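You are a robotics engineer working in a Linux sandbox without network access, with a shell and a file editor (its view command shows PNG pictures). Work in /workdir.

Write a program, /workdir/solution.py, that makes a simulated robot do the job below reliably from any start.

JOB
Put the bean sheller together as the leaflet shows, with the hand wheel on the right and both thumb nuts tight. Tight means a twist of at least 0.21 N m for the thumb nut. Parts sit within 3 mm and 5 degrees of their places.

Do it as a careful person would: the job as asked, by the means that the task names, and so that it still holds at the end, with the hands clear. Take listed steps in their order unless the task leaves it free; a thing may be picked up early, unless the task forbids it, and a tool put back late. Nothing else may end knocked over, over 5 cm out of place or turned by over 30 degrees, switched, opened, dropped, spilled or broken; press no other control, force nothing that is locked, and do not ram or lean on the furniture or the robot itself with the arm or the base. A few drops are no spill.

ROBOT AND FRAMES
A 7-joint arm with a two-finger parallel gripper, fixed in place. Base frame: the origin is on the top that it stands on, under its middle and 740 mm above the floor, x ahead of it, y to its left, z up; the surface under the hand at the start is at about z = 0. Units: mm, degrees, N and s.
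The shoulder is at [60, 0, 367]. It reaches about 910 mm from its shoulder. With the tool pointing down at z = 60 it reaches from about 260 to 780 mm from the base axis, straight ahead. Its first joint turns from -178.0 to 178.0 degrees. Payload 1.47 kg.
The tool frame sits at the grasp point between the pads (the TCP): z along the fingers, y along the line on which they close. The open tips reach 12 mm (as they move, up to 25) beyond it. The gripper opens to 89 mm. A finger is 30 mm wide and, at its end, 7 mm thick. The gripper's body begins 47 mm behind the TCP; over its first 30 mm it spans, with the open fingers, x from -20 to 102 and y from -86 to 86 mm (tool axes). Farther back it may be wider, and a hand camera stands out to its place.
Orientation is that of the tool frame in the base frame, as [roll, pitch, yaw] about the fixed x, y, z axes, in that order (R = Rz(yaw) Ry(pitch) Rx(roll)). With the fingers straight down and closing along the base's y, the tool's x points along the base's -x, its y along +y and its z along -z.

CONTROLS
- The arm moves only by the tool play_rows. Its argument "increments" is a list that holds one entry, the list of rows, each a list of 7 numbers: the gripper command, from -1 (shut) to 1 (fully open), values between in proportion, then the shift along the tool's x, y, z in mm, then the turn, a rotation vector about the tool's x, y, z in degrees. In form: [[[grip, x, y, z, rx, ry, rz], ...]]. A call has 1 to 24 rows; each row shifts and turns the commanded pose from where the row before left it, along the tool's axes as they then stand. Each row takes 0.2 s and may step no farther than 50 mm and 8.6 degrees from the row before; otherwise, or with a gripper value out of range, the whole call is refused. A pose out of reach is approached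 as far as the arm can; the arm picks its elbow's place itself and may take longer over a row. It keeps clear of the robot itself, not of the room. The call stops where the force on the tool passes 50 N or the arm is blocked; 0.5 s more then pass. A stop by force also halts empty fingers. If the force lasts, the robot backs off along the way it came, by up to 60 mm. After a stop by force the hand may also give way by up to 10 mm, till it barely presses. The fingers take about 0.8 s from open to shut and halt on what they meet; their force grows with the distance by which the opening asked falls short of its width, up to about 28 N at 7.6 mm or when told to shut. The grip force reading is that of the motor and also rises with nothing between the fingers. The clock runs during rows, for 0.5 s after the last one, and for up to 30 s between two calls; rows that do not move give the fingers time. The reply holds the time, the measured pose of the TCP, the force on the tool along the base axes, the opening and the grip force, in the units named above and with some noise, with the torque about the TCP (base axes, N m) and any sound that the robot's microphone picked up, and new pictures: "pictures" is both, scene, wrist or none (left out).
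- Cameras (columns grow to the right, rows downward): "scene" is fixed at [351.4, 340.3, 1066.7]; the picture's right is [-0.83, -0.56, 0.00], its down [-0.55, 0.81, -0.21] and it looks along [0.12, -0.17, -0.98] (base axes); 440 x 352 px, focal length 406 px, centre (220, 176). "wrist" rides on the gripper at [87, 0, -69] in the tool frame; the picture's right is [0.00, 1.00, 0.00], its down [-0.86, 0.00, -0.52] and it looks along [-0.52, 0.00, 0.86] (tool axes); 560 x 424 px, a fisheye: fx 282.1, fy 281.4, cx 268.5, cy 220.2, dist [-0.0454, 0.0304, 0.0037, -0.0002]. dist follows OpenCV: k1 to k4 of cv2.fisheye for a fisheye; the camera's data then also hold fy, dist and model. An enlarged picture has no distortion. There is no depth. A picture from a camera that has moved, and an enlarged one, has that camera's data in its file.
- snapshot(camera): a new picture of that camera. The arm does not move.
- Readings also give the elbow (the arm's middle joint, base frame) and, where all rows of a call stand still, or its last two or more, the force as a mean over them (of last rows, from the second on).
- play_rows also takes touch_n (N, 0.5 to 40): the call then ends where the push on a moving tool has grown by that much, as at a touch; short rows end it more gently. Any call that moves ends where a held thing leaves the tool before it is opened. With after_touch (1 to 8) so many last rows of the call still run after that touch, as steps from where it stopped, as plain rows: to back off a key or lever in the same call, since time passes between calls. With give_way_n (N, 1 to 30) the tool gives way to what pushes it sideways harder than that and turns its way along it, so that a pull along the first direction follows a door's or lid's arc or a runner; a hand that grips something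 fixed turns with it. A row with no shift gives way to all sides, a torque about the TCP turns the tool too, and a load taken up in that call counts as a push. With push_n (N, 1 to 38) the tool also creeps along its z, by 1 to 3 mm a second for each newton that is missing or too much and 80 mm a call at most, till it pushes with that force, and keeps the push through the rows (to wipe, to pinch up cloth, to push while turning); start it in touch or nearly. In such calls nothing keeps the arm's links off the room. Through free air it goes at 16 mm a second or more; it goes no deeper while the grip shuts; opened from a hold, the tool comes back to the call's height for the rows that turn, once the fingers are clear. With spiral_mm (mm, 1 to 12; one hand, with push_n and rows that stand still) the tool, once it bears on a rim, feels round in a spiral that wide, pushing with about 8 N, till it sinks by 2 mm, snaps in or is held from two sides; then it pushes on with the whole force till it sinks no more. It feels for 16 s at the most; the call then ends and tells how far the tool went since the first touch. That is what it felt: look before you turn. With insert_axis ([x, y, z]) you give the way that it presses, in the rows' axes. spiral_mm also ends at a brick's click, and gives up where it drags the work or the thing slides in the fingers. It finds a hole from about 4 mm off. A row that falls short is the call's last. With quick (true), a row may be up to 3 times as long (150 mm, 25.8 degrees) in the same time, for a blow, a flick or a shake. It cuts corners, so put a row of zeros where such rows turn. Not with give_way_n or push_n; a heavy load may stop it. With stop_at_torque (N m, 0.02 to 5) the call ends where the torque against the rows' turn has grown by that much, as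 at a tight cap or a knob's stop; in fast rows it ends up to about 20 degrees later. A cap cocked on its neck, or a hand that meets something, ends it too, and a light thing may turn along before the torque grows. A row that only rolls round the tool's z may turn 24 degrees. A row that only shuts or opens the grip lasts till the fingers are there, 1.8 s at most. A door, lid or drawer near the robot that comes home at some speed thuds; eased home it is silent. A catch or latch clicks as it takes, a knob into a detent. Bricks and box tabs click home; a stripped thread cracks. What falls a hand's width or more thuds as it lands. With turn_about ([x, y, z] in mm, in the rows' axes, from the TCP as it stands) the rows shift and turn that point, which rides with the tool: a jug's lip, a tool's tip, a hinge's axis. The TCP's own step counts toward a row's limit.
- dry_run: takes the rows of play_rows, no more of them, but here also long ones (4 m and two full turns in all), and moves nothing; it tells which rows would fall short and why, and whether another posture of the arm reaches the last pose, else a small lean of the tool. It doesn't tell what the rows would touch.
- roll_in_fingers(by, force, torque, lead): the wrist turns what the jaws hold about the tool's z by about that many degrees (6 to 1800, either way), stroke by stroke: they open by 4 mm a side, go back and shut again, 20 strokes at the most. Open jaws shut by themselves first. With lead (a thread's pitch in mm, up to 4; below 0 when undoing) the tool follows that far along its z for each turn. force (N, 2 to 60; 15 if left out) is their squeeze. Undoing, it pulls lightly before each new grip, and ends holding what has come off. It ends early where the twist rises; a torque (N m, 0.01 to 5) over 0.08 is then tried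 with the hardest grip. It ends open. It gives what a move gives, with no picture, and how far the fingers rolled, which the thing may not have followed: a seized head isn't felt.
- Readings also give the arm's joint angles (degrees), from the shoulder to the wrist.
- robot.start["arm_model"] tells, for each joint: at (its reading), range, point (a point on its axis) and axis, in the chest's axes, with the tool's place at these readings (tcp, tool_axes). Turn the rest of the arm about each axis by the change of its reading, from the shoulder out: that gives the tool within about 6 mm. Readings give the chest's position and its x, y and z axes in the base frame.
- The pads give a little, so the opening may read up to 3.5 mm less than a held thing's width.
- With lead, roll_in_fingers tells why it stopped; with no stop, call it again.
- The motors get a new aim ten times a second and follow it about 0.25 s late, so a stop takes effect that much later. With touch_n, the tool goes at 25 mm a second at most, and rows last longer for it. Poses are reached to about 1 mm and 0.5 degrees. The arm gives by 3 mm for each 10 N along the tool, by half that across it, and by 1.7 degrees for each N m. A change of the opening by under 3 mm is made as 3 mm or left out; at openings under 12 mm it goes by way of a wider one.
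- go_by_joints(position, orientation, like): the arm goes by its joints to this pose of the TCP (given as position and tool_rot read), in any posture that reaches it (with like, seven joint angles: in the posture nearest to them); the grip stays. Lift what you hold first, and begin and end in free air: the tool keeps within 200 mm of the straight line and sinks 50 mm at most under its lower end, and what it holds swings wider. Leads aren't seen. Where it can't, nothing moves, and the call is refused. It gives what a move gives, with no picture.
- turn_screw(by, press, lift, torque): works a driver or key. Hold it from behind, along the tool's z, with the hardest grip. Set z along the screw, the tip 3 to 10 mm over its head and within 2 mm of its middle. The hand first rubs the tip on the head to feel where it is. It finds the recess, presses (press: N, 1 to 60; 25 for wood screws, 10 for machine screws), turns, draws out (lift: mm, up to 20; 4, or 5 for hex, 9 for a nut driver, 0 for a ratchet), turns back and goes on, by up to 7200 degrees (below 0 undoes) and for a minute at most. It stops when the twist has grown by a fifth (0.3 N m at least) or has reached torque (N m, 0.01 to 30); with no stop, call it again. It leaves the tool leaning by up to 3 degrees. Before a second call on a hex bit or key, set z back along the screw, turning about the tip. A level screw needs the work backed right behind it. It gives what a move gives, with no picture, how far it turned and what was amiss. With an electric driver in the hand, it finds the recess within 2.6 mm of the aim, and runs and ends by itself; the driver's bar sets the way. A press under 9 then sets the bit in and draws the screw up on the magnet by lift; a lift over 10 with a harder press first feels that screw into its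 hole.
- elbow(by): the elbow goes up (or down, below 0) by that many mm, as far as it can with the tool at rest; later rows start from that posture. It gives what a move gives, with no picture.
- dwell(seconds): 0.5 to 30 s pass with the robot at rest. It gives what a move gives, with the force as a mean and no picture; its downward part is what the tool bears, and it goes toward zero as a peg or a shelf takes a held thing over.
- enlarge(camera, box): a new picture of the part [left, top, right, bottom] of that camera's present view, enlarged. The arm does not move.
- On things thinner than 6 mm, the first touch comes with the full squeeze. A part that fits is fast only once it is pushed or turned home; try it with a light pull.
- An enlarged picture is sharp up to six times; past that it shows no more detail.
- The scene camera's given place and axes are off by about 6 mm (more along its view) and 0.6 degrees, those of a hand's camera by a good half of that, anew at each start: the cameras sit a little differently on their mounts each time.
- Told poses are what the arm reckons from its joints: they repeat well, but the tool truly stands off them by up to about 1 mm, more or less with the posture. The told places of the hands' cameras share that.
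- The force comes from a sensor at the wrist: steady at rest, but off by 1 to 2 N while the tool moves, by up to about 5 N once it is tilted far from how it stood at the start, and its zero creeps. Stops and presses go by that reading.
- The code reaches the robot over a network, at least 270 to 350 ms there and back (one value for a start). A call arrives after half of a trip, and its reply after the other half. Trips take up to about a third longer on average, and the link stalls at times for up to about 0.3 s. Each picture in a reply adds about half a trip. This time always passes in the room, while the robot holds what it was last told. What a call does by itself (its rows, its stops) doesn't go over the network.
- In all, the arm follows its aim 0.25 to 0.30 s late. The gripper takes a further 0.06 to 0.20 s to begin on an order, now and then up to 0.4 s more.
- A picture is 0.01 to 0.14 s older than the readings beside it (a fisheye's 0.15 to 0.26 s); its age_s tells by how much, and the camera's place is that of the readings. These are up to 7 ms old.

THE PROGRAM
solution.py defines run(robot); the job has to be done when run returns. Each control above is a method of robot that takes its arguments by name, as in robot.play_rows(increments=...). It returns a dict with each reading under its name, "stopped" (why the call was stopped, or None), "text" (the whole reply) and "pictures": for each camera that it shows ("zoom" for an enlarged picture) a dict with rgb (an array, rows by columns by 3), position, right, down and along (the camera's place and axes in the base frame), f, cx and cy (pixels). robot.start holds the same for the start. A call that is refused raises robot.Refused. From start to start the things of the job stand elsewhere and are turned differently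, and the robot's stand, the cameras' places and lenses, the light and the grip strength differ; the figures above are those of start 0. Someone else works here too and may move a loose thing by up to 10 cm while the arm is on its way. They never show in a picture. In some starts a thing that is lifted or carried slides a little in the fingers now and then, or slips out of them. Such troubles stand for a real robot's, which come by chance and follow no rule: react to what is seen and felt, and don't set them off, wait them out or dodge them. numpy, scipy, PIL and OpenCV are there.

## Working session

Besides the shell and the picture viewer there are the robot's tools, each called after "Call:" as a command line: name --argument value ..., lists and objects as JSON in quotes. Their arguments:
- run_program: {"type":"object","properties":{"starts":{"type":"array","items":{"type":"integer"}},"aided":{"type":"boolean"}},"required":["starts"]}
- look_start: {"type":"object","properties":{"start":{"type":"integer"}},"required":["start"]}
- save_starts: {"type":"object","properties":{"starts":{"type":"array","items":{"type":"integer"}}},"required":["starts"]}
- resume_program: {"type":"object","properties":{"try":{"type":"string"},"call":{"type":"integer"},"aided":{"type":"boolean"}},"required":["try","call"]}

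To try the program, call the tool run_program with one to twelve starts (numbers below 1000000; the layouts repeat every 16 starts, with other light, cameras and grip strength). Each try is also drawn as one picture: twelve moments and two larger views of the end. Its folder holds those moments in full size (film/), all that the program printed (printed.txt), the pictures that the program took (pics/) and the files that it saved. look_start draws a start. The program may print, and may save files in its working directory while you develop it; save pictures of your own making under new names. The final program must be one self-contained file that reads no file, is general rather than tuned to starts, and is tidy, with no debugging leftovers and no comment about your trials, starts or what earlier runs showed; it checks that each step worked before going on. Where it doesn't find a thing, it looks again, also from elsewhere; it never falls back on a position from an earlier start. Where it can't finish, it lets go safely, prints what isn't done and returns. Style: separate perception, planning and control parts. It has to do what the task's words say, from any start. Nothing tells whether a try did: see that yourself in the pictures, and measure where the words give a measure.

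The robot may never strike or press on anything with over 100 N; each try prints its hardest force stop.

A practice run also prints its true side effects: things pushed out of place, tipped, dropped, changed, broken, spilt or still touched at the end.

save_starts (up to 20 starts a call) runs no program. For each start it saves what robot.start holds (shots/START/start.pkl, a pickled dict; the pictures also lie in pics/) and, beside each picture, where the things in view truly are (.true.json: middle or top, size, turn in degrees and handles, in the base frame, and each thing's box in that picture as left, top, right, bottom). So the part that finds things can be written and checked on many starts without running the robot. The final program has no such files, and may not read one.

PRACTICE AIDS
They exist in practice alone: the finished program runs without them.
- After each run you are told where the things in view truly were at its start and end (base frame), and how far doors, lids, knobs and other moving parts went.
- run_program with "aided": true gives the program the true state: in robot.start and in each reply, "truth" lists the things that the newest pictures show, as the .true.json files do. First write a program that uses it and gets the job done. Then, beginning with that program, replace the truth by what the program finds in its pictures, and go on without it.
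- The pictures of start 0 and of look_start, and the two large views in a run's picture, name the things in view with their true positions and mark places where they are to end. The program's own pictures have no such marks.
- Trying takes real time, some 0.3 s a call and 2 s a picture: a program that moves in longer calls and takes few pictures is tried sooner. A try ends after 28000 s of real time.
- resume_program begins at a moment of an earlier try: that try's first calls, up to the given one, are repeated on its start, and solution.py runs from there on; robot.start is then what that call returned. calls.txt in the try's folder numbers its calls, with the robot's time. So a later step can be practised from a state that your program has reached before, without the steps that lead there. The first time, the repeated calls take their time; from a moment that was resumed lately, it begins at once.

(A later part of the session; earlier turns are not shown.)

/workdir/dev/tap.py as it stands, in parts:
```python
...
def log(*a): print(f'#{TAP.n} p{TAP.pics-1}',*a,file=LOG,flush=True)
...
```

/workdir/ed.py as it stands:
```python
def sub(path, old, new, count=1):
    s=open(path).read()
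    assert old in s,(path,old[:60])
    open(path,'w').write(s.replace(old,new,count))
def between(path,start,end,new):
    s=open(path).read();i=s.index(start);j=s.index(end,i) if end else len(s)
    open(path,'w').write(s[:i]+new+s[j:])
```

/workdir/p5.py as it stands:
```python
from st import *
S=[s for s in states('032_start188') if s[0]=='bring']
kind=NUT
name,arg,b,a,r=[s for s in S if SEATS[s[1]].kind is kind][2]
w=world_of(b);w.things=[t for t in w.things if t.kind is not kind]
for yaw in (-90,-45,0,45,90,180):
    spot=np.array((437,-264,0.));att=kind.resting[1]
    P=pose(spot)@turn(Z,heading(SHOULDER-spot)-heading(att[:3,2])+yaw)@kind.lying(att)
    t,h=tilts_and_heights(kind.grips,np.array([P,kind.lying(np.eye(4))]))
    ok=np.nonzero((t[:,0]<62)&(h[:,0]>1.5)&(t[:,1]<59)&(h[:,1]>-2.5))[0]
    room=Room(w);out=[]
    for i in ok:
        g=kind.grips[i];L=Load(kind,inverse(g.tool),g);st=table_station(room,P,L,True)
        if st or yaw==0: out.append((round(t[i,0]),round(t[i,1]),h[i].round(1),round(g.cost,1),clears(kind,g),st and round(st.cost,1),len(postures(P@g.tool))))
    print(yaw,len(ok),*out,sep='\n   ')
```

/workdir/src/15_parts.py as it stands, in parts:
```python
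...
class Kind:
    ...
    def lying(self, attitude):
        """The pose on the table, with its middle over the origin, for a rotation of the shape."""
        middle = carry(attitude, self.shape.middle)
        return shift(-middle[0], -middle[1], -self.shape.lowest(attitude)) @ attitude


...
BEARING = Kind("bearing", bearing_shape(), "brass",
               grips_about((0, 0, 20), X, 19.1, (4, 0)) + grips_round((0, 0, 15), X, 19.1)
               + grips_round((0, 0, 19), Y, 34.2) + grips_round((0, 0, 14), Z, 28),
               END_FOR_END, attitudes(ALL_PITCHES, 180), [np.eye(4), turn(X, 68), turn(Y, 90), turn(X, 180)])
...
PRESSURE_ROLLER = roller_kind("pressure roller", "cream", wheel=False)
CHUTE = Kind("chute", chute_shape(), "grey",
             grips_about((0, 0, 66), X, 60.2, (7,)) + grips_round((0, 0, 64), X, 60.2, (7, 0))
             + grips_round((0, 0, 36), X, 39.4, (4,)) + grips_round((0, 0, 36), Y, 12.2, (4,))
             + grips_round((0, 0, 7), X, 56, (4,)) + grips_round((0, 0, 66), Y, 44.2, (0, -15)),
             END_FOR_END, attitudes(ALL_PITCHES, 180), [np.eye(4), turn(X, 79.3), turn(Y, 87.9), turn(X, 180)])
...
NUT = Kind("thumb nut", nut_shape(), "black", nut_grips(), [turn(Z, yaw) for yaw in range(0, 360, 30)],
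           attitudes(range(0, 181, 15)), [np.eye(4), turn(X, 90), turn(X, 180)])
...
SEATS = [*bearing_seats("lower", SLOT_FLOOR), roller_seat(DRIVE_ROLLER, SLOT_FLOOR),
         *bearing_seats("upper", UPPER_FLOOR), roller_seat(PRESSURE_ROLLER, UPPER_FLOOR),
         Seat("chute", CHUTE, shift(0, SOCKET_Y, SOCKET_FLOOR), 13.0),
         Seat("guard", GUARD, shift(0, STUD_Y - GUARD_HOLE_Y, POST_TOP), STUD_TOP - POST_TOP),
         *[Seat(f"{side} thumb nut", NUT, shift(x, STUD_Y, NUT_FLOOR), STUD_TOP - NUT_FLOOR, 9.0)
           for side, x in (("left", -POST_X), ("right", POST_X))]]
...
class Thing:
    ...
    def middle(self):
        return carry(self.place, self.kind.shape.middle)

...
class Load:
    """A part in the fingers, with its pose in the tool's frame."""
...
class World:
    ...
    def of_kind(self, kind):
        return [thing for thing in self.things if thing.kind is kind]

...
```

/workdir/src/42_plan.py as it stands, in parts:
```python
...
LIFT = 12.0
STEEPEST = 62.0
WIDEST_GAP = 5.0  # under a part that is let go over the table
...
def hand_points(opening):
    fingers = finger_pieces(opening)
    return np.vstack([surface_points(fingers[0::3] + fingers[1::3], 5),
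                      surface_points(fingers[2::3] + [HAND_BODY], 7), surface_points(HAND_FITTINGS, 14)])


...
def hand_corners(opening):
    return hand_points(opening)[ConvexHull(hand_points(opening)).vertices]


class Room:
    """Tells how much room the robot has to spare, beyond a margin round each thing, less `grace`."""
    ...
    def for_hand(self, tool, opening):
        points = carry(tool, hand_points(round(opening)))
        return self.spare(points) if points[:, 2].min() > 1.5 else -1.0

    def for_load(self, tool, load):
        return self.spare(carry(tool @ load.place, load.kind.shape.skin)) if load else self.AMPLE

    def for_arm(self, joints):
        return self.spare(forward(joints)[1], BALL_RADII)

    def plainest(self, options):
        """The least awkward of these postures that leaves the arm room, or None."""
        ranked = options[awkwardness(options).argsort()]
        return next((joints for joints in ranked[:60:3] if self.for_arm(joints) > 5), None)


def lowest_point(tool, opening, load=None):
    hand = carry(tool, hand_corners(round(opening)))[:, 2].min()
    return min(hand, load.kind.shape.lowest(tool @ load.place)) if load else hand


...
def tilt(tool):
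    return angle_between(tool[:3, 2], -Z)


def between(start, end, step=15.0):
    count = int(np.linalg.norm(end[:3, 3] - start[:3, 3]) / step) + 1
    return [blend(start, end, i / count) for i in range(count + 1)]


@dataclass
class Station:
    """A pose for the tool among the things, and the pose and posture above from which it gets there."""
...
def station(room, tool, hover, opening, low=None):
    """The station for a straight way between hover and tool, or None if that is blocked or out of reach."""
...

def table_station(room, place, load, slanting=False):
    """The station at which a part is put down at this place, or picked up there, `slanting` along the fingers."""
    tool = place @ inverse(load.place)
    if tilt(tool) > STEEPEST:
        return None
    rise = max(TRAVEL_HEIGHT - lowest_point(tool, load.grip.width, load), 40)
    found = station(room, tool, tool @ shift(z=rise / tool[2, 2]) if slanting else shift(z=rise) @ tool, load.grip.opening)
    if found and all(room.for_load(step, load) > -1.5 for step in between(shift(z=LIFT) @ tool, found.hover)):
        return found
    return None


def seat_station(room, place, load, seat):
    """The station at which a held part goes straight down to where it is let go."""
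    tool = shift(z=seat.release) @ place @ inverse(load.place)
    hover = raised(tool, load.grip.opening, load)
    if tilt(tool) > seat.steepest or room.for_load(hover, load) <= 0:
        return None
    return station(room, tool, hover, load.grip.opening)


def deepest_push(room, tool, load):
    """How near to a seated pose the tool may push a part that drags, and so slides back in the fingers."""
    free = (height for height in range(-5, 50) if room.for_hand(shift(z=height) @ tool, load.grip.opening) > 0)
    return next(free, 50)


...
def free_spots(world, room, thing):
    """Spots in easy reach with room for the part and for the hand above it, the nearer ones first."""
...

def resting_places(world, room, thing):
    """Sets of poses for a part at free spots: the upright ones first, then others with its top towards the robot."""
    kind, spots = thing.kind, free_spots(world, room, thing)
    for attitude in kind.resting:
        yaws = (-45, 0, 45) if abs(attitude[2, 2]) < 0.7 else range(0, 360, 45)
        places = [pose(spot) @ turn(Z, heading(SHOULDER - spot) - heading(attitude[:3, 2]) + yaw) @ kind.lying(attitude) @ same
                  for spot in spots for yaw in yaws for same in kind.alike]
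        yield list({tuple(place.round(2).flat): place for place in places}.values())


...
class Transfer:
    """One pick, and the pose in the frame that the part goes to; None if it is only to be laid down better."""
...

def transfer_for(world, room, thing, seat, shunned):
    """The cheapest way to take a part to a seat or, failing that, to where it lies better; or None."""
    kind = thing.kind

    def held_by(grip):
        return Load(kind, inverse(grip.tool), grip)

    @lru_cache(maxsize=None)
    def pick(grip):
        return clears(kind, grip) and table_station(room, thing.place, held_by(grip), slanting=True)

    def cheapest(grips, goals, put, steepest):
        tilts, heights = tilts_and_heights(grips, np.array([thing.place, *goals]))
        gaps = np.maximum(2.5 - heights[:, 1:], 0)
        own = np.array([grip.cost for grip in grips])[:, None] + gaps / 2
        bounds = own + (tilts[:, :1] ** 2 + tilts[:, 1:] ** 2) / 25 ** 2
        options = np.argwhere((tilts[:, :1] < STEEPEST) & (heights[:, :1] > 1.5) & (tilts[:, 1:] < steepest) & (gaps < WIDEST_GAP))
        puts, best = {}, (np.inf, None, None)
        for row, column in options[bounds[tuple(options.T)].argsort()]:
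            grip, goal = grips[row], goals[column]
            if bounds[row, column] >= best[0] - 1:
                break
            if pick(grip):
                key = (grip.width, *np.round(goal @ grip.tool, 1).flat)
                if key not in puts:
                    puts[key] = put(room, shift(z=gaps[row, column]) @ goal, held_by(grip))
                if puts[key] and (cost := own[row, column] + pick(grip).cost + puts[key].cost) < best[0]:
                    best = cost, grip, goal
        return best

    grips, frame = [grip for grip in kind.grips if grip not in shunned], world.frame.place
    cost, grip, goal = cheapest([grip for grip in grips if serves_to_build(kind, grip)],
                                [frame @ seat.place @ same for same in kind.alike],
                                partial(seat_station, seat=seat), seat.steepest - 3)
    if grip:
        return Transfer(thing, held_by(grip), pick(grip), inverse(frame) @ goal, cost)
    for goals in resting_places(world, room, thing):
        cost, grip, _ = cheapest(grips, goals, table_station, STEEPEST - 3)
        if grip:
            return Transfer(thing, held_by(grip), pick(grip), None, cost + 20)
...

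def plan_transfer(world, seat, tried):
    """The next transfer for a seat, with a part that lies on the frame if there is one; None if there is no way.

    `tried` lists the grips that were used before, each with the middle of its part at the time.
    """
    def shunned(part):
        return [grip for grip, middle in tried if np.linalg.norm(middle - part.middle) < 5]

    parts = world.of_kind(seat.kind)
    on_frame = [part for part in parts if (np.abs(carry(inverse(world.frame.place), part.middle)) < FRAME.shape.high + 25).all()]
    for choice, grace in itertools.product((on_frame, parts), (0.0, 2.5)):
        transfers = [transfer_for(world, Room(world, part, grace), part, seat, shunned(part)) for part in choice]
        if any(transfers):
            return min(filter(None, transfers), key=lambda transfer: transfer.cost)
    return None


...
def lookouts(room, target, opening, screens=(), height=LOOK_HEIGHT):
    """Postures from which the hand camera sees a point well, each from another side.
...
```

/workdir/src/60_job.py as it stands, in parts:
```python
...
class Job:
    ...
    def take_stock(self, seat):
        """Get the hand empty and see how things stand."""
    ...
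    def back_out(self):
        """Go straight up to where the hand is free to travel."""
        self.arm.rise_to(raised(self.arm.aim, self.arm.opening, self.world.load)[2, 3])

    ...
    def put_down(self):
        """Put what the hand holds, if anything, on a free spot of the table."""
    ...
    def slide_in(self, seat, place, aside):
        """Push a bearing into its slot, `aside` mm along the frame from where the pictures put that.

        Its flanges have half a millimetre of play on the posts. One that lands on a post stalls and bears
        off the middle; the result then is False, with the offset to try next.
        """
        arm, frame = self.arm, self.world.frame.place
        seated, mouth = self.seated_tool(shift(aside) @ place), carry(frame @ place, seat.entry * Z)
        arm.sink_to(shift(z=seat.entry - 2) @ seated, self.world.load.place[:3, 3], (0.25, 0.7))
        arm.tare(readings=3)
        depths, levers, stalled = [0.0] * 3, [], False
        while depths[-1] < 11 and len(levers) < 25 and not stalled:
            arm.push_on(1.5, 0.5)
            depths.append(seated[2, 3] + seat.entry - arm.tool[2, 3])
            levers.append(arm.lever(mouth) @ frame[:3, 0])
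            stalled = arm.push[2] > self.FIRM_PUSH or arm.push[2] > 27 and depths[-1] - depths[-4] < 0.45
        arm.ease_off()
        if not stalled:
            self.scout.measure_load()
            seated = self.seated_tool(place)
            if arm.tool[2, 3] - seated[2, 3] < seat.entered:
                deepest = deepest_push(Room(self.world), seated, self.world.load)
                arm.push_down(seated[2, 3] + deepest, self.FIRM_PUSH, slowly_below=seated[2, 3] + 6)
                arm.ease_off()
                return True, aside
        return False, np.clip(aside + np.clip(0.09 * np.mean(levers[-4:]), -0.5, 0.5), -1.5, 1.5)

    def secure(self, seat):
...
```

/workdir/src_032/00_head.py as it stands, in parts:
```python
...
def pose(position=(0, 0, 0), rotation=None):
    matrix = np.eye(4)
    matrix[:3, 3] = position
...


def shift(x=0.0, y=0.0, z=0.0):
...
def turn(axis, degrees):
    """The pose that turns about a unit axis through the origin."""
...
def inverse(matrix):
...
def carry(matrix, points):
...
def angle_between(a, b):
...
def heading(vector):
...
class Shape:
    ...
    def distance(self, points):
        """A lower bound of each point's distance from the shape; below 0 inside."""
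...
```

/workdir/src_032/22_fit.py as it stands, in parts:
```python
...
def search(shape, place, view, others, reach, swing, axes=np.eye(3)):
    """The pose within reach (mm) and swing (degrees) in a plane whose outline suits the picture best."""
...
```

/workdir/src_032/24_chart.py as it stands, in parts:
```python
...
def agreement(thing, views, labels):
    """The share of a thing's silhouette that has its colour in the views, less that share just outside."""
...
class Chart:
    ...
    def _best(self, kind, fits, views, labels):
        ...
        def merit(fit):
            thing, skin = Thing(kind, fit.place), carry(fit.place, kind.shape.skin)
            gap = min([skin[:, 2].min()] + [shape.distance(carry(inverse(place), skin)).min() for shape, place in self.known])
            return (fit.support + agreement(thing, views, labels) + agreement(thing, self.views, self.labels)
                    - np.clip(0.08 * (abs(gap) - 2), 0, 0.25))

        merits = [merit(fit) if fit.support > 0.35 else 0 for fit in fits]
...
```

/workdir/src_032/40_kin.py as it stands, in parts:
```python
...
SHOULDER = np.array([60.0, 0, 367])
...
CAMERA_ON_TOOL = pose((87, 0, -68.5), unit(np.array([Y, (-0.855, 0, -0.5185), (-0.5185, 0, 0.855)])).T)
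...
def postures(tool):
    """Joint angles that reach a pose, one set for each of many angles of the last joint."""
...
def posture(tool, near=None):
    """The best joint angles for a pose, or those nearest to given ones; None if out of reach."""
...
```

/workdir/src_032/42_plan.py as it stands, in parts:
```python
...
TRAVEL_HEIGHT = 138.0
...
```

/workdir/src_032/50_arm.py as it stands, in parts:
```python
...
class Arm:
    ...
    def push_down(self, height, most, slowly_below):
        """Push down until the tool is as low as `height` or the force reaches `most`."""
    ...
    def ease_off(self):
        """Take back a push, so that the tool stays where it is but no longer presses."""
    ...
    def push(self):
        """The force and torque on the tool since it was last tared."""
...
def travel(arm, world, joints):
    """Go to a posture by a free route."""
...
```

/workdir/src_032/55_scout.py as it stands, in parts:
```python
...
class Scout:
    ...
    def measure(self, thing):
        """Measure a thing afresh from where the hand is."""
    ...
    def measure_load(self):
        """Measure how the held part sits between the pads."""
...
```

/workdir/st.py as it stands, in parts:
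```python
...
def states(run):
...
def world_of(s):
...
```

```bash
cd /workdir && cat >> p5.py <<'EOF'
print('----')
for t_ in w.things: print(t_.kind.name,t_.middle.round())
for yaw in (-90,0,90,135,180):
    P=pose(spot)@turn(Z,heading(SHOULDER-spot)-heading(att[:3,2])+yaw)@kind.lying(att)
    for i in ok[[0,4]]:
        g=kind.grips[i];L=Load(kind,inverse(g.tool),g);tool=P@g.tool
        rise = max(TRAVEL_HEIGHT - lowest_point(tool, g.width, L), 40);hover=tool @ shift(z=rise / tool[2, 2])
        sp=min(room.for_hand(p,g.opening) for p in between(tool,hover));ps=postures(tool)
        low=room.plainest(ps) if len(ps) else None;high=None if low is None else posture(hover,low)
        print(yaw,round(tilt(tool)),round(sp),len(ps),None if low is None else low.round(),None if high is None else high.round(),hover[:3,3].round(), None if high is None else (room.for_arm(low),room.for_arm(high)))
EOF
python3 p5.py | sed -n '/----/,$p'
```

```text
----
frame [287. 117.  64.]
leaflet [585. 159. 133.]
roller rest [311. -99.  20.]
-90 37 -5 117 [-10.  42. -10. 117. -45.  44. -35.] [ -3.  28.  -3. 110. -34.  66. -41.] [ 508. -163.  170.] (np.float64(6.894941492211046), np.float64(22.286219236534862))
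-90 52 -47 99 None None [553. -98. 167.] None
0 38 -7 262 [-55.  49.  21. 149.  11. -54. 159.] [-112.   57.   90.  172.   54.  -67.  114.] [ 336. -193.  170.] (25.0, 25.0)
0 52 -67 133 [-65.  68.  25. 145.  -0. -80. -30.] None [ 271. -148.  167.] None
90 38 -15 117 [-60.  42.  10. 117.  45.  44.  35.] [-67.  28.   3. 110.  34.  66.  41.] [ 366. -365.  170.] (25.0, 25.0)
90 52 -15 99 None None [ 321. -430.  167.] None
135 38 25 53 [-48.  53.   3.  92.  19.  69.  22.] [-53.  57.   3.  58.  15.  98.  27.] [ 458. -385.  170.] (25.0, np.float64(15.090656369552107))
135 52 -23 33 [ -54.   68.    7.   69.   19.   90. -156.] None [ 472. -464.  167.] None
180 38 -42 47 [-35.  59.   0.  78.   0.  80.  -0.] None [ 538. -335.  170.] None
180 52 -146 6 None None [ 603. -380.  167.] None
```

```bash
cd /workdir && python3 - <<'EOF'
from ed import *
between('src/42_plan.py','def table_station','def seat_station','''def table_station(room, place, load, slanting=False):
    """The station at which a part is put down at this place, or picked up there, `slanting` along the fingers."""
    tool, opening = place @ inverse(load.place), load.grip.opening
    if tilt(tool) > STEEPEST:
        return None
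    rise = max(TRAVEL_HEIGHT - lowest_point(tool, load.grip.width, load), 40)
    hover = tool @ shift(z=rise / tool[2, 2]) if slanting else shift(z=rise) @ tool
    found = station(room, tool, hover, opening)
    if (found and all(room.for_load(step, load) > -1.5 for step in between(shift(z=LIFT) @ tool, hover))
            and all(keeps_off(load.kind, inverse(place) @ step, opening) for step in between(tool, hover)[1:5])):
        return found
    return None


''')
between('src/42_plan.py','def resting_places','@dataclass\nclass Transfer','''def keeps_off(kind, tool, opening):
    """Whether the hand keeps off a part, for a pose of the tool in the part's frame."""
    return kind.shape.distance(carry(tool, hand_points(round(opening)))).min() > 1.0


@lru_cache(maxsize=None)
def clears(kind, grip):
    """Whether only the pads' faces come near the part."""
    return keeps_off(kind, grip.tool, grip.width + 5)


@lru_cache(maxsize=None)
def serves_to_build(kind, grip):
    """Whether a grip fits, and keeps the part far enough from the hand camera to leave a view of the frame."""
    return grip.fits and kind.shape.distance(carry(grip.tool, CAMERA_ON_TOOL[None, :3, 3]))[0] > 48


def held_by(kind, grip):
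    return Load(kind, inverse(grip.tool), grip)


def pick_station(room, kind, place, grip):
    """The station at which a part is picked up by a grip, or None."""
    if not clears(kind, grip):
        return None
    load = held_by(kind, grip)
    return table_station(room, place, load, slanting=True) or table_station(room, place, load)


def transfer_options(grips, start, goals, steepest):
    """The ways to take a part from one pose to any of some others that keep the hand off the table, cheapest first.

    Each is the least that it can cost, the grip, the goal, and the gap under the part at which it is let go.
    """
    levels, level_of = np.unique(np.round([start, *goals], 4)[:, 2], axis=0, return_inverse=True)
    tilts, heights = np.zeros((2, len(grips), len(levels)))
    for row, grip in enumerate(grips):
        tilts[row] = np.degrees(np.arccos(np.clip(-levels[:, :3] @ grip.tool[:3, 2], -1, 1)))
        heights[row] = (carry(grip.tool, hand_corners(round(grip.opening))) @ levels[:, :3].T).min(0) + levels[:, 3]
    tilts, heights = tilts[:, level_of.ravel()], heights[:, level_of.ravel()]
    gaps = np.maximum(2.5 - heights[:, 1:], 0)
    costs = np.array([grip.cost for grip in grips])[:, None] + gaps / 2 + (tilts[:, :1] ** 2 + tilts[:, 1:] ** 2) / 25 ** 2
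    rows, columns = np.nonzero((tilts[:, :1] < STEEPEST) & (heights[:, :1] > 1.5) & (tilts[:, 1:] < steepest) & (gaps < WIDEST_GAP))
    for option in costs[rows, columns].argsort():
        row, column = rows[option], columns[option]
        yield costs[row, column], grips[row], goals[column], gaps[row, column]


@lru_cache(maxsize=None)
def turning_grips(kind, rank):
    """A few easy grips that take a part from one of its resting attitudes to one that is nearer to upright."""
    goals = [kind.lying(attitude) @ same for attitude in kind.resting[:rank] for same in kind.alike]
    by_direction = {}
    for _, grip, _, _ in transfer_options(kind.grips, kind.lying(kind.resting[rank]), goals, STEEPEST - 3):
        if len(by_direction) < 6 and clears(kind, grip):
            by_direction.setdefault(tuple(grip.tool[:3, 2].round(1)), grip)
    return list(by_direction.values())


def resting_places(world, room, thing):
    """Sets of poses for a part at free spots: the upright ones first, then others from which it can be turned on."""
    kind, spots = thing.kind, free_spots(world, room, thing)

    def cost_of_turning(place, rank):
        picks = (pick_station(room, kind, place, grip) for grip in turning_grips(kind, rank))
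        return next((pick.cost for pick in picks if pick), np.inf)

    for rank, attitude in enumerate(kind.resting):
        places = [pose(spot) @ turn(Z, yaw) @ kind.lying(attitude) for spot in spots for yaw in range(0, 360, 45)]
        if rank:
            costs = np.array([cost_of_turning(place, rank) for place in places])
            places = [places[i] for i in costs.argsort()[:16] if costs[i] < np.inf]
        yield list({tuple((place @ same).round(2).flat): place @ same for place in places for same in kind.alike}.values())


def plan_putting_down(world, tool):
    """The station at which the held part is put on the table, or None if there is no room.

    If the hand reaches lower than the part, it lets go with a small gap under that.
    """
    room, load = Room(world), world.load
    choices = itertools.tee(resting_places(world, room, Thing(load.kind, tool @ load.place)))
    for widest, sets in zip((WIDEST_GAP + 4, 25), choices):
        for goals in sets:
            gaps = [max(2.5 - lowest_point(goal @ inverse(load.place), load.grip.opening), 2) for goal in goals]
            stations = [found for goal, gap in zip(goals, gaps)
                        if gap < widest and (found := table_station(room, shift(z=gap) @ goal, load))]
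            if stations:
                return min(stations, key=lambda found: found.cost)
    return None


''')
between('src/42_plan.py','def transfer_for','def plan_transfer','''def transfer_for(world, room, thing, seat, shunned):
    """The cheapest way to take a part to a seat or, failing that, to where it lies better; or None."""
    kind = thing.kind
    pick = lru_cache(maxsize=None)(partial(pick_station, room, kind, thing.place))

    def cheapest(grips, goals, put, steepest):
        puts, best = {}, (np.inf, None, None)
        for least, grip, goal, gap in transfer_options(grips, thing.place, goals, steepest):
            if least >= best[0] - 1:
                break
            if pick(grip):
                key = (grip.width, *np.round(goal @ grip.tool, 1).flat)
                if key not in puts:
                    puts[key] = put(room, shift(z=gap) @ goal, held_by(kind, grip))
                if puts[key] and (cost := grip.cost + gap / 2 + pick(grip).cost + puts[key].cost) < best[0]:
                    best = cost, grip, goal
        return best

    grips, frame = [grip for grip in kind.grips if grip not in shunned], world.frame.place
    cost, grip, goal = cheapest([grip for grip in grips if serves_to_build(kind, grip)],
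                                [frame @ seat.place @ same for same in kind.alike],
                                partial(seat_station, seat=seat), seat.steepest - 3)
    if grip:
        return Transfer(thing, held_by(kind, grip), pick(grip), inverse(frame) @ goal, cost)
    for goals in resting_places(world, room, thing):
        cost, grip, _ = cheapest(grips, goals, table_station, STEEPEST - 3)
        if grip:
            return Transfer(thing, held_by(kind, grip), pick(grip), None, cost + 20)
    return None


''')
EOF
(timeout 570 python3 p4.py "thumb nut,bearing" > v/a.txt 2>&1 & timeout 570 python3 p4.py "chute" > v/c.txt 2>&1; wait); cat v/a.txt v/c.txt
```

```text
thumb nut lean 90 pick t0 w27.9 put t0 gap2 drop0 -> lean 90 | pick t37 w27.9 put t52 gap2 drop0 -> lean 0 | fit t0 24s
thumb nut lean 90 pick t0 w27.9 put t0 gap2 drop0 -> lean 90 | pick t37 w27.9 put t52 gap2 drop0 -> lean 0 | fit t0 15s
thumb nut lean 90 pick t0 w27.9 put t0 gap2 drop0 -> lean 90 | pick t37 w27.9 put t52 gap2 drop0 -> lean 0 | fit t0 18s
thumb nut lean 180 pick t60 w27.9 put t30 gap2 drop0 -> lean 90 | pick t37 w27.9 put t52 gap2 drop0 -> lean 0 | fit t0 18s
thumb nut lean 180 pick t60 w27.9 put t30 gap2 drop0 -> lean 90 | pick t38 w27.9 put t52 gap2 drop0 -> lean 0 | fit t0 18s
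thumb nut lean 180 pick t60 w27.9 put t30 gap2 drop0 -> lean 90 | pick t38 w27.9 put t52 gap2 drop0 -> lean 0 | fit t0 18s
bearing lean 68 pick t16 w19.1 put t52 gap2 drop0 -> lean 0 | fit t10 23s
bearing lean 68 fit t48 0s
bearing lean 68 fit t48 0s
bearing lean 90 pick t38 w34.2 put t52 gap2 drop0 -> lean 0 | fit t10 3s
bearing lean 90 pick t45 w34.2 put t45 gap2 drop0 -> lean 0 | fit t0 2s
bearing lean 90 pick t45 w34.2 put t45 gap2 drop0 -> lean 0 | fit t0 2s
bearing lean 180 pick t60 w34.2 put t30 gap2 drop0 -> lean 90 | pick t45 w34.2 put t45 gap4 drop2 -> lean 0 | fit t0 13s
bearing lean 180 pick t52 w34.2 put t38 gap2 drop0 -> lean 90 | pick t45 w34.2 put t45 gap4 drop2 -> lean 0 | fit t0 13s
bearing lean 180 pick t52 w34.2 put t38 gap2 drop0 -> lean 90 | pick t45 w34.2 put t45 gap4 drop2 -> lean 0 | fit t0 12s
chute lean 79 pick t34 w60.2 put t45 gap2 drop0 -> lean 0 | fit t10 24s
chute lean 79 pick t3 w56 put t3 gap2 drop0 -> lean 79 | fit t34 6s
chute lean 79 pick t3 w56 put t3 gap2 drop0 -> lean 79 | fit t34 7s
chute lean 88 pick t2 w44.2 put t2 gap2 drop0 -> lean 88 | pick t43 w44.2 put t45 gap2 drop0 -> lean 0 | fit t0 14s
chute lean 88 pick t35 w44.2 put t52 gap2 drop0 -> lean 0 | fit t0 3s
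chute lean 88 pick t35 w44.2 put t52 gap2 drop0 -> lean 0 | fit t0 6s
chute lean 180 pick t60 w56 put t41 gap2 drop0 -> lean 79 | pick t34 w60.2 put t45 gap2 drop0 -> lean 0 | fit t10 11s
chute lean 180 pick t60 w56 put t41 gap2 drop0 -> lean 79 | pick t34 w60.2 put t45 gap2 drop0 -> lean 0 | fit t10 14s
chute lean 180 pick t45 w56 put t56 gap2 drop0 -> lean 79 | fit t34 8s
```

```bash
cd /workdir && python3 - <<'EOF'
from ed import *
sub('src/42_plan.py',"places = [places[i] for i in costs.argsort()[:16] if costs[i] < np.inf]","places = [places[i] for i in costs.argsort()[:16] if costs[i] < np.inf] or places")
EOF
cat > p6.py <<'EOF'
from st import *
S=[s for s in states('032_start184') if s[0]=='bring' and SEATS[s[1]].kind is PRESSURE_ROLLER]
for name,arg,b,a,r in S:
    w=world_of(b)
    for t in w.things: print(t.kind.name,t.middle.round(1),round(heading(t.place[:3,0]),1),round(angle_between(t.place[:3,2],Z),1))
    t0=time.time();t=plan_transfer(w,SEATS[arg],[]);print(t and t.cost,time.time()-t0)
EOF
python3 p6.py; grep -E "_best|survey" runs/032_start184/log.txt | cut -c1-200
```

```text
frame [284.8 217.9  64. ] -5.8 0.1
leaflet [597.8 202.  132.7] -89.8 0.1
guard [416.3 484.5  18.3] -151.4 0.0
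pressure roller [522.8 427.   13.6] -138.8 0.0
roller rest [277.5 -44.4  20.1] 87.2 0.1
thumb nut [341.   95.6   8.9] 111.1 0.0
thumb nut [462.7 -56.2   8.9] 13.9 0.0
chute [266.8 373.   37.1] 51.0 0.1
None 4.772598743438721
leaflet [576.1 201.  134.1] -90.0 0.2
frame [285.2 217.8  63.5] -5.7 0.2
guard [416.3 484.5  18.3] -151.4 0.0
roller rest [277.5 -44.4  20.1] 87.2 0.1
thumb nut [341.   95.6   8.9] 111.1 0.0
thumb nut [462.7 -56.2   8.9] 13.9 0.0
chute [266.8 373.   37.1] 51.0 0.1
pressure roller [313.3 -45.9  37.1] 87.2 1.6
0.6591324229611689 0.05888795852661133
#44 p12   _best frame 1 [285. 221.  63.] 0.60 0.94 0.82 t0 -> t0 -1 4 1 0 0
#57 p16   _best guard 1 [416. 484.  18.] 0.86 0.99 0.95 t0 | 0.71 0.99 0.95 t0 -> t0 -1 0 0 -0 0
#61 p17   _best drive roller 1 [188. -12.  22.] 0.65 0.80 0.71 t8 | 0.51 0.72 0.23 t8 | 0.38 0.73 0.26 t0 -> t8 -2 1 0 1 0 TILT {'name': 'drive roller', 'centre': [190.0, -13.0, 22.0], 'size': [160.0,
#64 p18   _best pressure roller 1 [494. 376.  14.] 0.46 0.77 0.09 t0 | 0.37 0.73 0.05 t0 -> t0 209 473 -22 -46 0 BAD
#67 p19   _best roller rest 1 [277. -44.  20.] 0.48 0.42 0.59 t0 -> t0 -1 1 1 0 0
#70 p20   _best bearing 1 [439. 259.  14.] 0.84 0.92 0.67 t0 -> t0 -1 0 -0 0 0
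#73 p21   _best bearing 1 [241.  12.  14.]  -> None
#76 p22   _best bearing 1 [293.  15.  14.]  -> None
#79 p23   _best bearing 1 [301.  16.  14.]  -> None
#79 p23   _best bearing 3 [232.  11.  13.]  -> None
#83 p24   _best bearing 1 [238. 453.  14.] 0.82 0.93 0.61 t0 -> t0 -0 -0 -0 -0 0
#87 p25   _best bearing 1 [193. -53.  14.]  -> None
#90 p26   _best bearing 1   -> None
#93 p27   _best bearing 1 [ 239. -103.   14.]  -> None
#93 p27   _best bearing 3 [193. -53.  14.]  -> None
#96 p28   _best bearing 1 [ 241. -103.   14.]  -> None
#99 p29   _best bearing 1 [226. -97.  14.]  -> None
#102 p30   _best bearing 1 [282. -98.  14.]  -> None
#102 p30   _best bearing 3 [226. -92.  18.]  -> None
#106 p31   _best bearing 1 [407. 577.  14.] 0.88 0.93 0.73 t0 -> t0 -1 1 -0 -0 0
#109 p32   _best bearing 1 [302. 614.  14.] 0.71 0.91 0.72 t0 -> t0 -1 1 -0 0 0
#113 p33   _best thumb nut 1 [341.  96.   9.] 0.87 0.90 0.58 t0 -> t0 -2 1 -0 0 0
#116 p34   _best thumb nut 1 [463. -56.   9.] 0.83 0.88 0.56 t0 -> t0 -1 1 -0 -0 0
#120 p35   _best chute 1 [267. 373.  37.] 0.70 0.98 0.84 t0 -> t0 -1 0 1 -0 0
#120 p35   survey 240.5 lacking [] leaflets ['22 2 0 0 0'] frame -1 0 1 0 0 kept 0 clutter 344 100 walls [(-180, -825), (-90, -786)]
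#495 p91   _best frame 1 [285. 217.  63.] 0.69 0.64 0.68 t0 -> t0 -1 0 1 0 0
#509 p96   _best pressure roller 3 [313. -46.  37.] 0.72 0.88 0.82 t2 | 0.70 0.88 0.82 t0 -> t2 -1 0 1 0 2
#509 p96   survey 825.0 lacking [] leaflets ['0 1 2 0 0'] frame -1 1 1 0 0 kept 5 clutter 206 238 walls [(-180, -686), (-90, -786)]
```

```bash
cd /workdir && grep -hE "_best" runs/03*/log.txt | python3 -c "
import sys,re
rows=[]
for l in sys.stdin:
    m=re.search(r'_best ([a-z ]+) (\d) \[.*?\] ([-\d.]+) ([-\d.]+) ([-\d.]+) t(\d+).*-> (.*)',l)
    if m: rows.append((sum(map(float,m.group(3,4,5))),m.group(1),m.group(2),m.group(3,4,5),m.group(7)[:40], 'BAD' in l))
rows.sort()
print(len(rows))
for r in rows:
    if r[0]>1.0 and r[0]<1.85: print('%.2f'%r[0],*r[1:])
print(sorted((float(r[3][2]),r[1]) for r in rows if r[4]!='None')[:12])
"; grep -hE "survey" runs/03*/log.txt | grep -oE "leaflets \[[^]]*\]" | sort | uniq -c | sort -k3 | awk '{$1="";print}' | tr '\n' ';'
```

```text
196
1.32 pressure roller 1 ('0.46', '0.77', '0.09') t0 209 473 -22 -46 0 BAD True
1.44 bearing 3 ('0.38', '0.46', '0.60') t170 3 1 1 -0 170 BAD True
1.49 roller rest 1 ('0.48', '0.42', '0.59') t0 -1 1 1 0 0 False
1.64 roller rest 1 ('0.55', '0.44', '0.65') t0 0 -0 0 0 0 False
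1.71 frame 1 ('0.63', '0.56', '0.52') t0 1 1 0 1 0 False
1.71 frame 1 ('0.64', '0.56', '0.51') t0 [288. 118.  63.] z-axis 1.0 False
1.71 roller rest 1 ('0.60', '0.43', '0.68') t0 -0 -1 0 1 0 False
1.75 roller rest 1 ('0.49', '0.54', '0.72') t0 -1 1 1 -0 0 False
1.79 bearing 1 ('0.58', '0.58', '0.63') t0 0 0 -0 -1 0 False
1.79 roller rest 1 ('0.61', '0.49', '0.69') t0 -1 0 0 0 0 False
[(0.09, 'pressure roller'), (0.49, 'thumb nut'), (0.49, 'thumb nut'), (0.5, 'frame'), (0.5, 'thumb nut'), (0.51, 'frame'), (0.51, 'thumb nut'), (0.52, 'frame'), (0.52, 'thumb nut'), (0.53, 'thumb nut'), (0.55, 'bearing'), (0.56, 'thumb nut')]
 leaflets ['-0 -0 2 0 0', '-766 -630 -0 -93 0']; leaflets ['-0 -1 1 0 0', '-668 -665 0 -0 0']; leaflets ['-0 -2 1 -0 0']; leaflets ['-0 0 1 1 0']; leaflets ['-1 -1 1 -0 0']; leaflets ['-1 -1 2 -0 0']; leaflets ['0 -0 2 0 0']; leaflets ['0 0 1 -0 0']; leaflets ['0 0 1 0 0', '-667 -666 0 0 0']; leaflets ['0 1 2 0 0']; leaflets ['1 -1 1 0 0']; leaflets ['1 -1 2 0 0']; leaflets ['1 0 1 -0 0']; leaflets ['1 0 1 0 0']; leaflets ['1 0 2 0 0', '-660 -658 0 2 0']; leaflets ['1 1 2 0 0']; leaflets ['1 2 1 0 0']; leaflets ['1 2 2 1 0']; leaflets ['1 3 1 1 0']; leaflets ['1 3 2 1 0']; leaflets ['2 0 1 0 0', '-660 -658 0 2 0']; leaflets ['2 0 2 0 0', '-661 -658 0 2 0']; leaflets ['2 4 0 1 0']; leaflets ['22 2 0 0 0']; leaflets ['3 0 2 0 0', '-666 -681 0 0 0']; leaflets ['4 -1 -0 -1 0']; leaflets ['[584. 157. 134.]; leaflets [];
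```

```bash
cd /workdir && python3 - <<'EOF'
from ed import *
sub('src/24_chart.py','''            return (fit.support + agreement(thing, views, labels) + agreement(thing, self.views, self.labels)
                    - np.clip(0.08 * (abs(gap) - 2), 0, 0.25))
''','''            close, wide = agreement(thing, views, labels), agreement(thing, self.views, self.labels)
            return fit.support + close + wide - np.clip(0.08 * (abs(gap) - 2), 0, 0.25) if wide > 0.22 else 0
''')
sub('src/60_job.py','''                deepest = deepest_push(Room(self.world), seated, self.world.load)
                arm.push_down(seated[2, 3] + deepest, self.FIRM_PUSH, slowly_below=seated[2, 3] + 6)
                arm.ease_off()
                return True, aside
        return False, np.clip(aside + np.clip(0.09 * np.mean(levers[-4:]), -0.5, 0.5), -1.5, 1.5)
''','''                self.push_home(seated)
                return True, aside
        return False, np.clip(aside + np.clip(0.09 * np.mean(levers[-4:]), -0.5, 0.5), -1.5, 1.5)

    def push_home(self, seated):
        """Push the held bearing down its slot, until the force grows well beyond its drag."""
        arm, level = self.arm, seated[2, 3]
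        deepest = deepest_push(Room(self.world), seated, self.world.load)
        arm.push_down(level + max(deepest, 2.5), self.FIRM_PUSH, slowly_below=level + 6)
        arm.push_down(level + deepest, min(arm.push[2] + 12, self.FIRM_PUSH), slowly_below=level + 6)
        arm.ease_off()
''')
EOF
cat > dev/flip.py <<'EOF'

def flip_test(job):
    global serves_to_build
    w,real_serves=job.world,serves_to_build
    job.take_stock(SEATS[0])
    rng=np.random.default_rng(int(abs(job.world.frame.middle[0])*100))
    def step(th,seat):
        t=transfer_for(w,Room(w,th),th,seat,[]) or transfer_for(w,Room(w,th,2.5),th,seat,[])
        if t is None: log('NOPLAN');return None
        if t.place is not None: return None
        job.pick(t.thing,t.load,t.pick);job.scout.measure_load();job.back_out();job.put_down()
        return w.things[-1]
    for kind in (NUT,BEARING,CHUTE):
        seat=[s for s in SEATS if s.kind is kind][0];real=kind.resting
        rank=len(real)-1 if rng.random()<.6 else int(rng.integers(1,len(real)))
        log('SEAT FLIP',kind.name,rank,TAP.last['clock'])
        kind.resting=[real[rank]]+[a for a in real[rank-1::-1]];turning_grips.cache_clear();serves_to_build=lambda *a:False
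        try:
            th=min(w.of_kind(kind),key=lambda t:np.linalg.norm(t.middle-(450,0,0)))
            for _ in range(4):
                th=step(th,seat)
                if th is None or abs(th.place[2,2]-real[rank][2,2])<.02: break
        except job.mishaps as e: log('FLIPTROUBLE',e)
        kind.resting=real;turning_grips.cache_clear();serves_to_build=real_serves
        log('SEAT BACK',kind.name,TAP.last['clock'])
        w.things=[t for t in w.things if t.place[2,2]>.9 or t.kind is not kind];doubt=True
        for _ in range(6):
            try:
                if doubt: job.take_stock(seat);doubt=False
                odd=[t for t in w.of_kind(kind) if t.place[2,2]<.9]
                if not odd: log('UPRIGHT',len(w.of_kind(kind)));break
                serves_to_build=lambda *a:False
                try: th=step(odd[0],seat)
                finally: serves_to_build=real_serves
                if th is None: break
                if th.place[2,2]>.9:
                    travel(job.arm,w,lookouts(Room(w),th.middle,job.arm.opening)[0]);job.scout.measure(th)
            except job.mishaps as e: log('FLIPTROUBLE',e);doubt=True
    return []
Job.assemble=flip_test
EOF
python3 build.py dev/tap.py dev/flip.py
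```

```text
(no output)
```

Call:
run_program --starts '[190,191,192,193]' --aided true

```text
start 190: the program ran to its end; ended at 875 s after 476 calls; force stops 0; side effects: none; picture: runs/033_start190/film.png
truly, at the start (base frame, mm): sheller frame middle [322.0, 250.0, 63.0], turned -90.0 degrees; roller bearing middle [296.0, 404.0, 14.0], turned 49.0 degrees; roller bearing middle [437.0, 254.0, 14.0], turned 126.0 degrees; roller bearing middle [351.0, 115.0, 14.0], turned -163.0 degrees; roller bearing middle [208.0, 350.0, 14.0], turned -147.0 degrees; drive roller middle [320.0, -13.0, 36.0], turned -117.0 degrees; pressure roller middle [388.0, -38.0, 36.0], turned -117.0 degrees; feed chute middle [403.0, 409.0, 37.0], turned -7.0 degrees; finger guard middle [421.0, 654.0, 18.0], turned 70.0 degrees; thumb nut middle [443.0, 197.0, 9.0], turned 114.0 degrees; thumb nut middle [428.0, 106.0, 9.0], turned 148.0 degrees; sheller leaflet middle [576.0, 250.0, 133.0], turned -90.0 degrees; roller rest middle [355.0, -22.0, 20.0], turned -117.0 degrees
truly, at the end (base frame, mm): sheller frame middle [322.0, 250.0, 63.0], turned -90.0 degrees; roller bearing middle [296.0, 404.0, 14.0], turned 49.0 degrees; roller bearing middle [437.0, 254.0, 14.0], turned 126.0 degrees; roller bearing middle [92.0, 368.0, 14.0], turned 0.0 degrees; roller bearing middle [208.0, 350.0, 14.0], turned -147.0 degrees; drive roller middle [320.0, -13.0, 36.0], turned -117.0 degrees; pressure roller middle [388.0, -38.0, 36.0], turned -117.0 degrees; feed chute middle [60.0, 582.0, 37.0], turned 90.0 degrees; finger guard middle [421.0, 654.0, 18.0], turned 70.0 degrees; thumb nut middle [443.0, 197.0, 9.0], turned 114.0 degrees; thumb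 nut middle [61.0, 458.0, 9.0], turned 56.0 degrees
The bean sheller is assembled and both thumb nuts are tight.

start 191: the program ran to its end; ended at 1327 s after 682 calls; force stops 0; side effects: none; picture: runs/033_start191/film.png
truly, at the start (base frame, mm): sheller frame middle [350.0, 175.0, 63.0], turned 99.0 degrees; roller bearing middle [380.0, 437.0, 14.0], turned 85.0 degrees; roller bearing middle [421.0, 370.0, 14.0], turned 26.0 degrees; roller bearing middle [346.0, 340.0, 14.0], turned -174.0 degrees; roller bearing middle [214.0, 292.0, 14.0], turned 7.0 degrees; drive roller middle [240.0, -86.0, 36.0], turned -74.0 degrees; pressure roller middle [307.0, -59.0, 36.0], turned -74.0 degrees; feed chute middle [242.0, 374.0, 37.0], turned -154.0 degrees; finger guard middle [494.0, 530.0, 18.0], turned -153.0 degrees; thumb nut middle [383.0, -49.0, 9.0], turned 175.0 degrees; thumb nut middle [464.0, -22.0, 9.0], turned -175.0 degrees
truly, at the end (base frame, mm): sheller frame middle [350.0, 175.0, 63.0], turned 99.0 degrees; roller bearing middle [421.0, 370.0, 14.0], turned 26.0 degrees; drive roller middle [240.0, -86.0, 36.0], turned -74.0 degrees; pressure roller middle [307.0, -59.0, 36.0], turned -74.0 degrees; feed chute middle [34.0, -458.0, 37.0], turned -3.0 degrees; finger guard middle [494.0, 530.0, 18.0], turned -153.0 degrees; thumb nut middle [383.0, -49.0, 9.0], turned 175.0 degrees
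The bean sheller is assembled and both thumb nuts are tight.

start 192: the program ran to its end; ended at 1052 s after 562 calls; force stops 0; side effects: none; picture: runs/033_start192/film.png
truly, at the start (base frame, mm): sheller frame middle [534.0, 58.0, 63.0], turned -47.0 degrees; roller bearing middle [695.0, 324.0, 14.0], turned 43.0 degrees; roller bearing middle [589.0, 334.0, 14.0], turned -30.0 degrees; roller bearing middle [429.0, 160.0, 14.0], turned 96.0 degrees; roller bearing middle [665.0, 284.0, 14.0], turned 123.0 degrees; drive roller middle [317.0, -58.0, 36.0], turned -162.0 degrees; pressure roller middle [347.0, -124.0, 36.0], turned -162.0 degrees; feed chute middle [572.0, 457.0, 37.0], turned 125.0 degrees; finger guard middle [822.0, 234.0, 18.0], turned -138.0 degrees; thumb nut middle [524.0, -281.0, 9.0], turned -11.0 degrees; thumb nut middle [483.0, -226.0, 9.0], turned -27.0 degrees; sheller leaflet middle [703.0, -79.0, 133.0], turned -133.0 degrees; roller rest middle [335.0, -89.0, 20.0], turned -162.0 degrees
truly, at the end (base frame, mm): sheller frame middle [534.0, 58.0, 63.0], turned -47.0 degrees; roller bearing middle [695.0, 324.0, 14.0], turned 43.0 degrees; roller bearing middle [589.0, 334.0, 14.0], turned -30.0 degrees; roller bearing middle [418.0, 225.0, 14.0], turned 110.0 degrees; roller bearing middle [665.0, 284.0, 14.0], turned 123.0 degrees; drive roller middle [317.0, -58.0, 36.0], turned -162.0 degrees; pressure roller middle [347.0, -124.0, 36.0], turned -162.0 degrees; feed chute middle [469.0, 408.0, 37.0], turned 135.0 degrees; finger guard middle [822.0, 234.0, 18.0], turned -138.0 degrees; thumb nut middle [524.0, -281.0, 9.0], turned -11.0 degrees; thumb nut middle [384.0, 323.0,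 9.0], turned -90.0 degrees
The bean sheller is assembled and both thumb nuts are tight.

start 193: the program ran to its end; ended at 1383 s after 687 calls; force stops 1, the hardest at 65 N; side effects: none; picture: runs/033_start193/film.png
truly, at the start (base frame, mm): sheller frame middle [316.0, 246.0, 63.0], turned -69.0 degrees; roller bearing middle [147.0, 248.0, 14.0], turned 61.0 degrees; roller bearing middle [328.0, 618.0, 14.0], turned -85.0 degrees; roller bearing middle [154.0, 94.0, 14.0], turned 48.0 degrees; roller bearing middle [192.0, 432.0, 14.0], turned -94.0 degrees; drive roller middle [266.0, -93.0, 36.0], turned -78.0 degrees; pressure roller middle [335.0, -70.0, 36.0], turned -78.0 degrees; feed chute middle [212.0, 584.0, 37.0], turned 102.0 degrees; finger guard middle [344.0, 484.0, 18.0], turned 31.0 degrees; thumb nut middle [323.0, 34.0, 9.0], turned -3.0 degrees; thumb nut middle [446.0, -121.0, 9.0], turned -17.0 degrees; sheller leaflet middle [526.0, 169.0, 133.0], turned -90.0 degrees
truly, at the end (base frame, mm): sheller frame middle [316.0, 246.0, 63.0], turned -69.0 degrees; roller bearing middle [147.0, 248.0, 14.0], turned 60.0 degrees; roller bearing middle [328.0, 618.0, 14.0], turned -85.0 degrees; roller bearing middle [60.0, 551.0, 14.0], turned 0.0 degrees; roller bearing middle [192.0, 432.0, 14.0], turned -94.0 degrees; drive roller middle [266.0, -93.0, 36.0], turned -78.0 degrees; pressure roller middle [335.0, -70.0, 36.0], turned -78.0 degrees; feed chute middle [489.0, -250.0, 37.0], turned 45.0 degrees; finger guard middle [344.0, 484.0, 18.0], turned 31.0 degrees; thumb nut middle [323.0, 34.0, 9.0], turned -3.0 degrees; thumb nut middle [446.0, -121.0, 9.0], turned -17.0 degrees; onion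 powder jar middle [324.0, -376.0, 41.0], turned -83.0 degrees
The bean sheller is assembled and both thumb nuts are tight.
```

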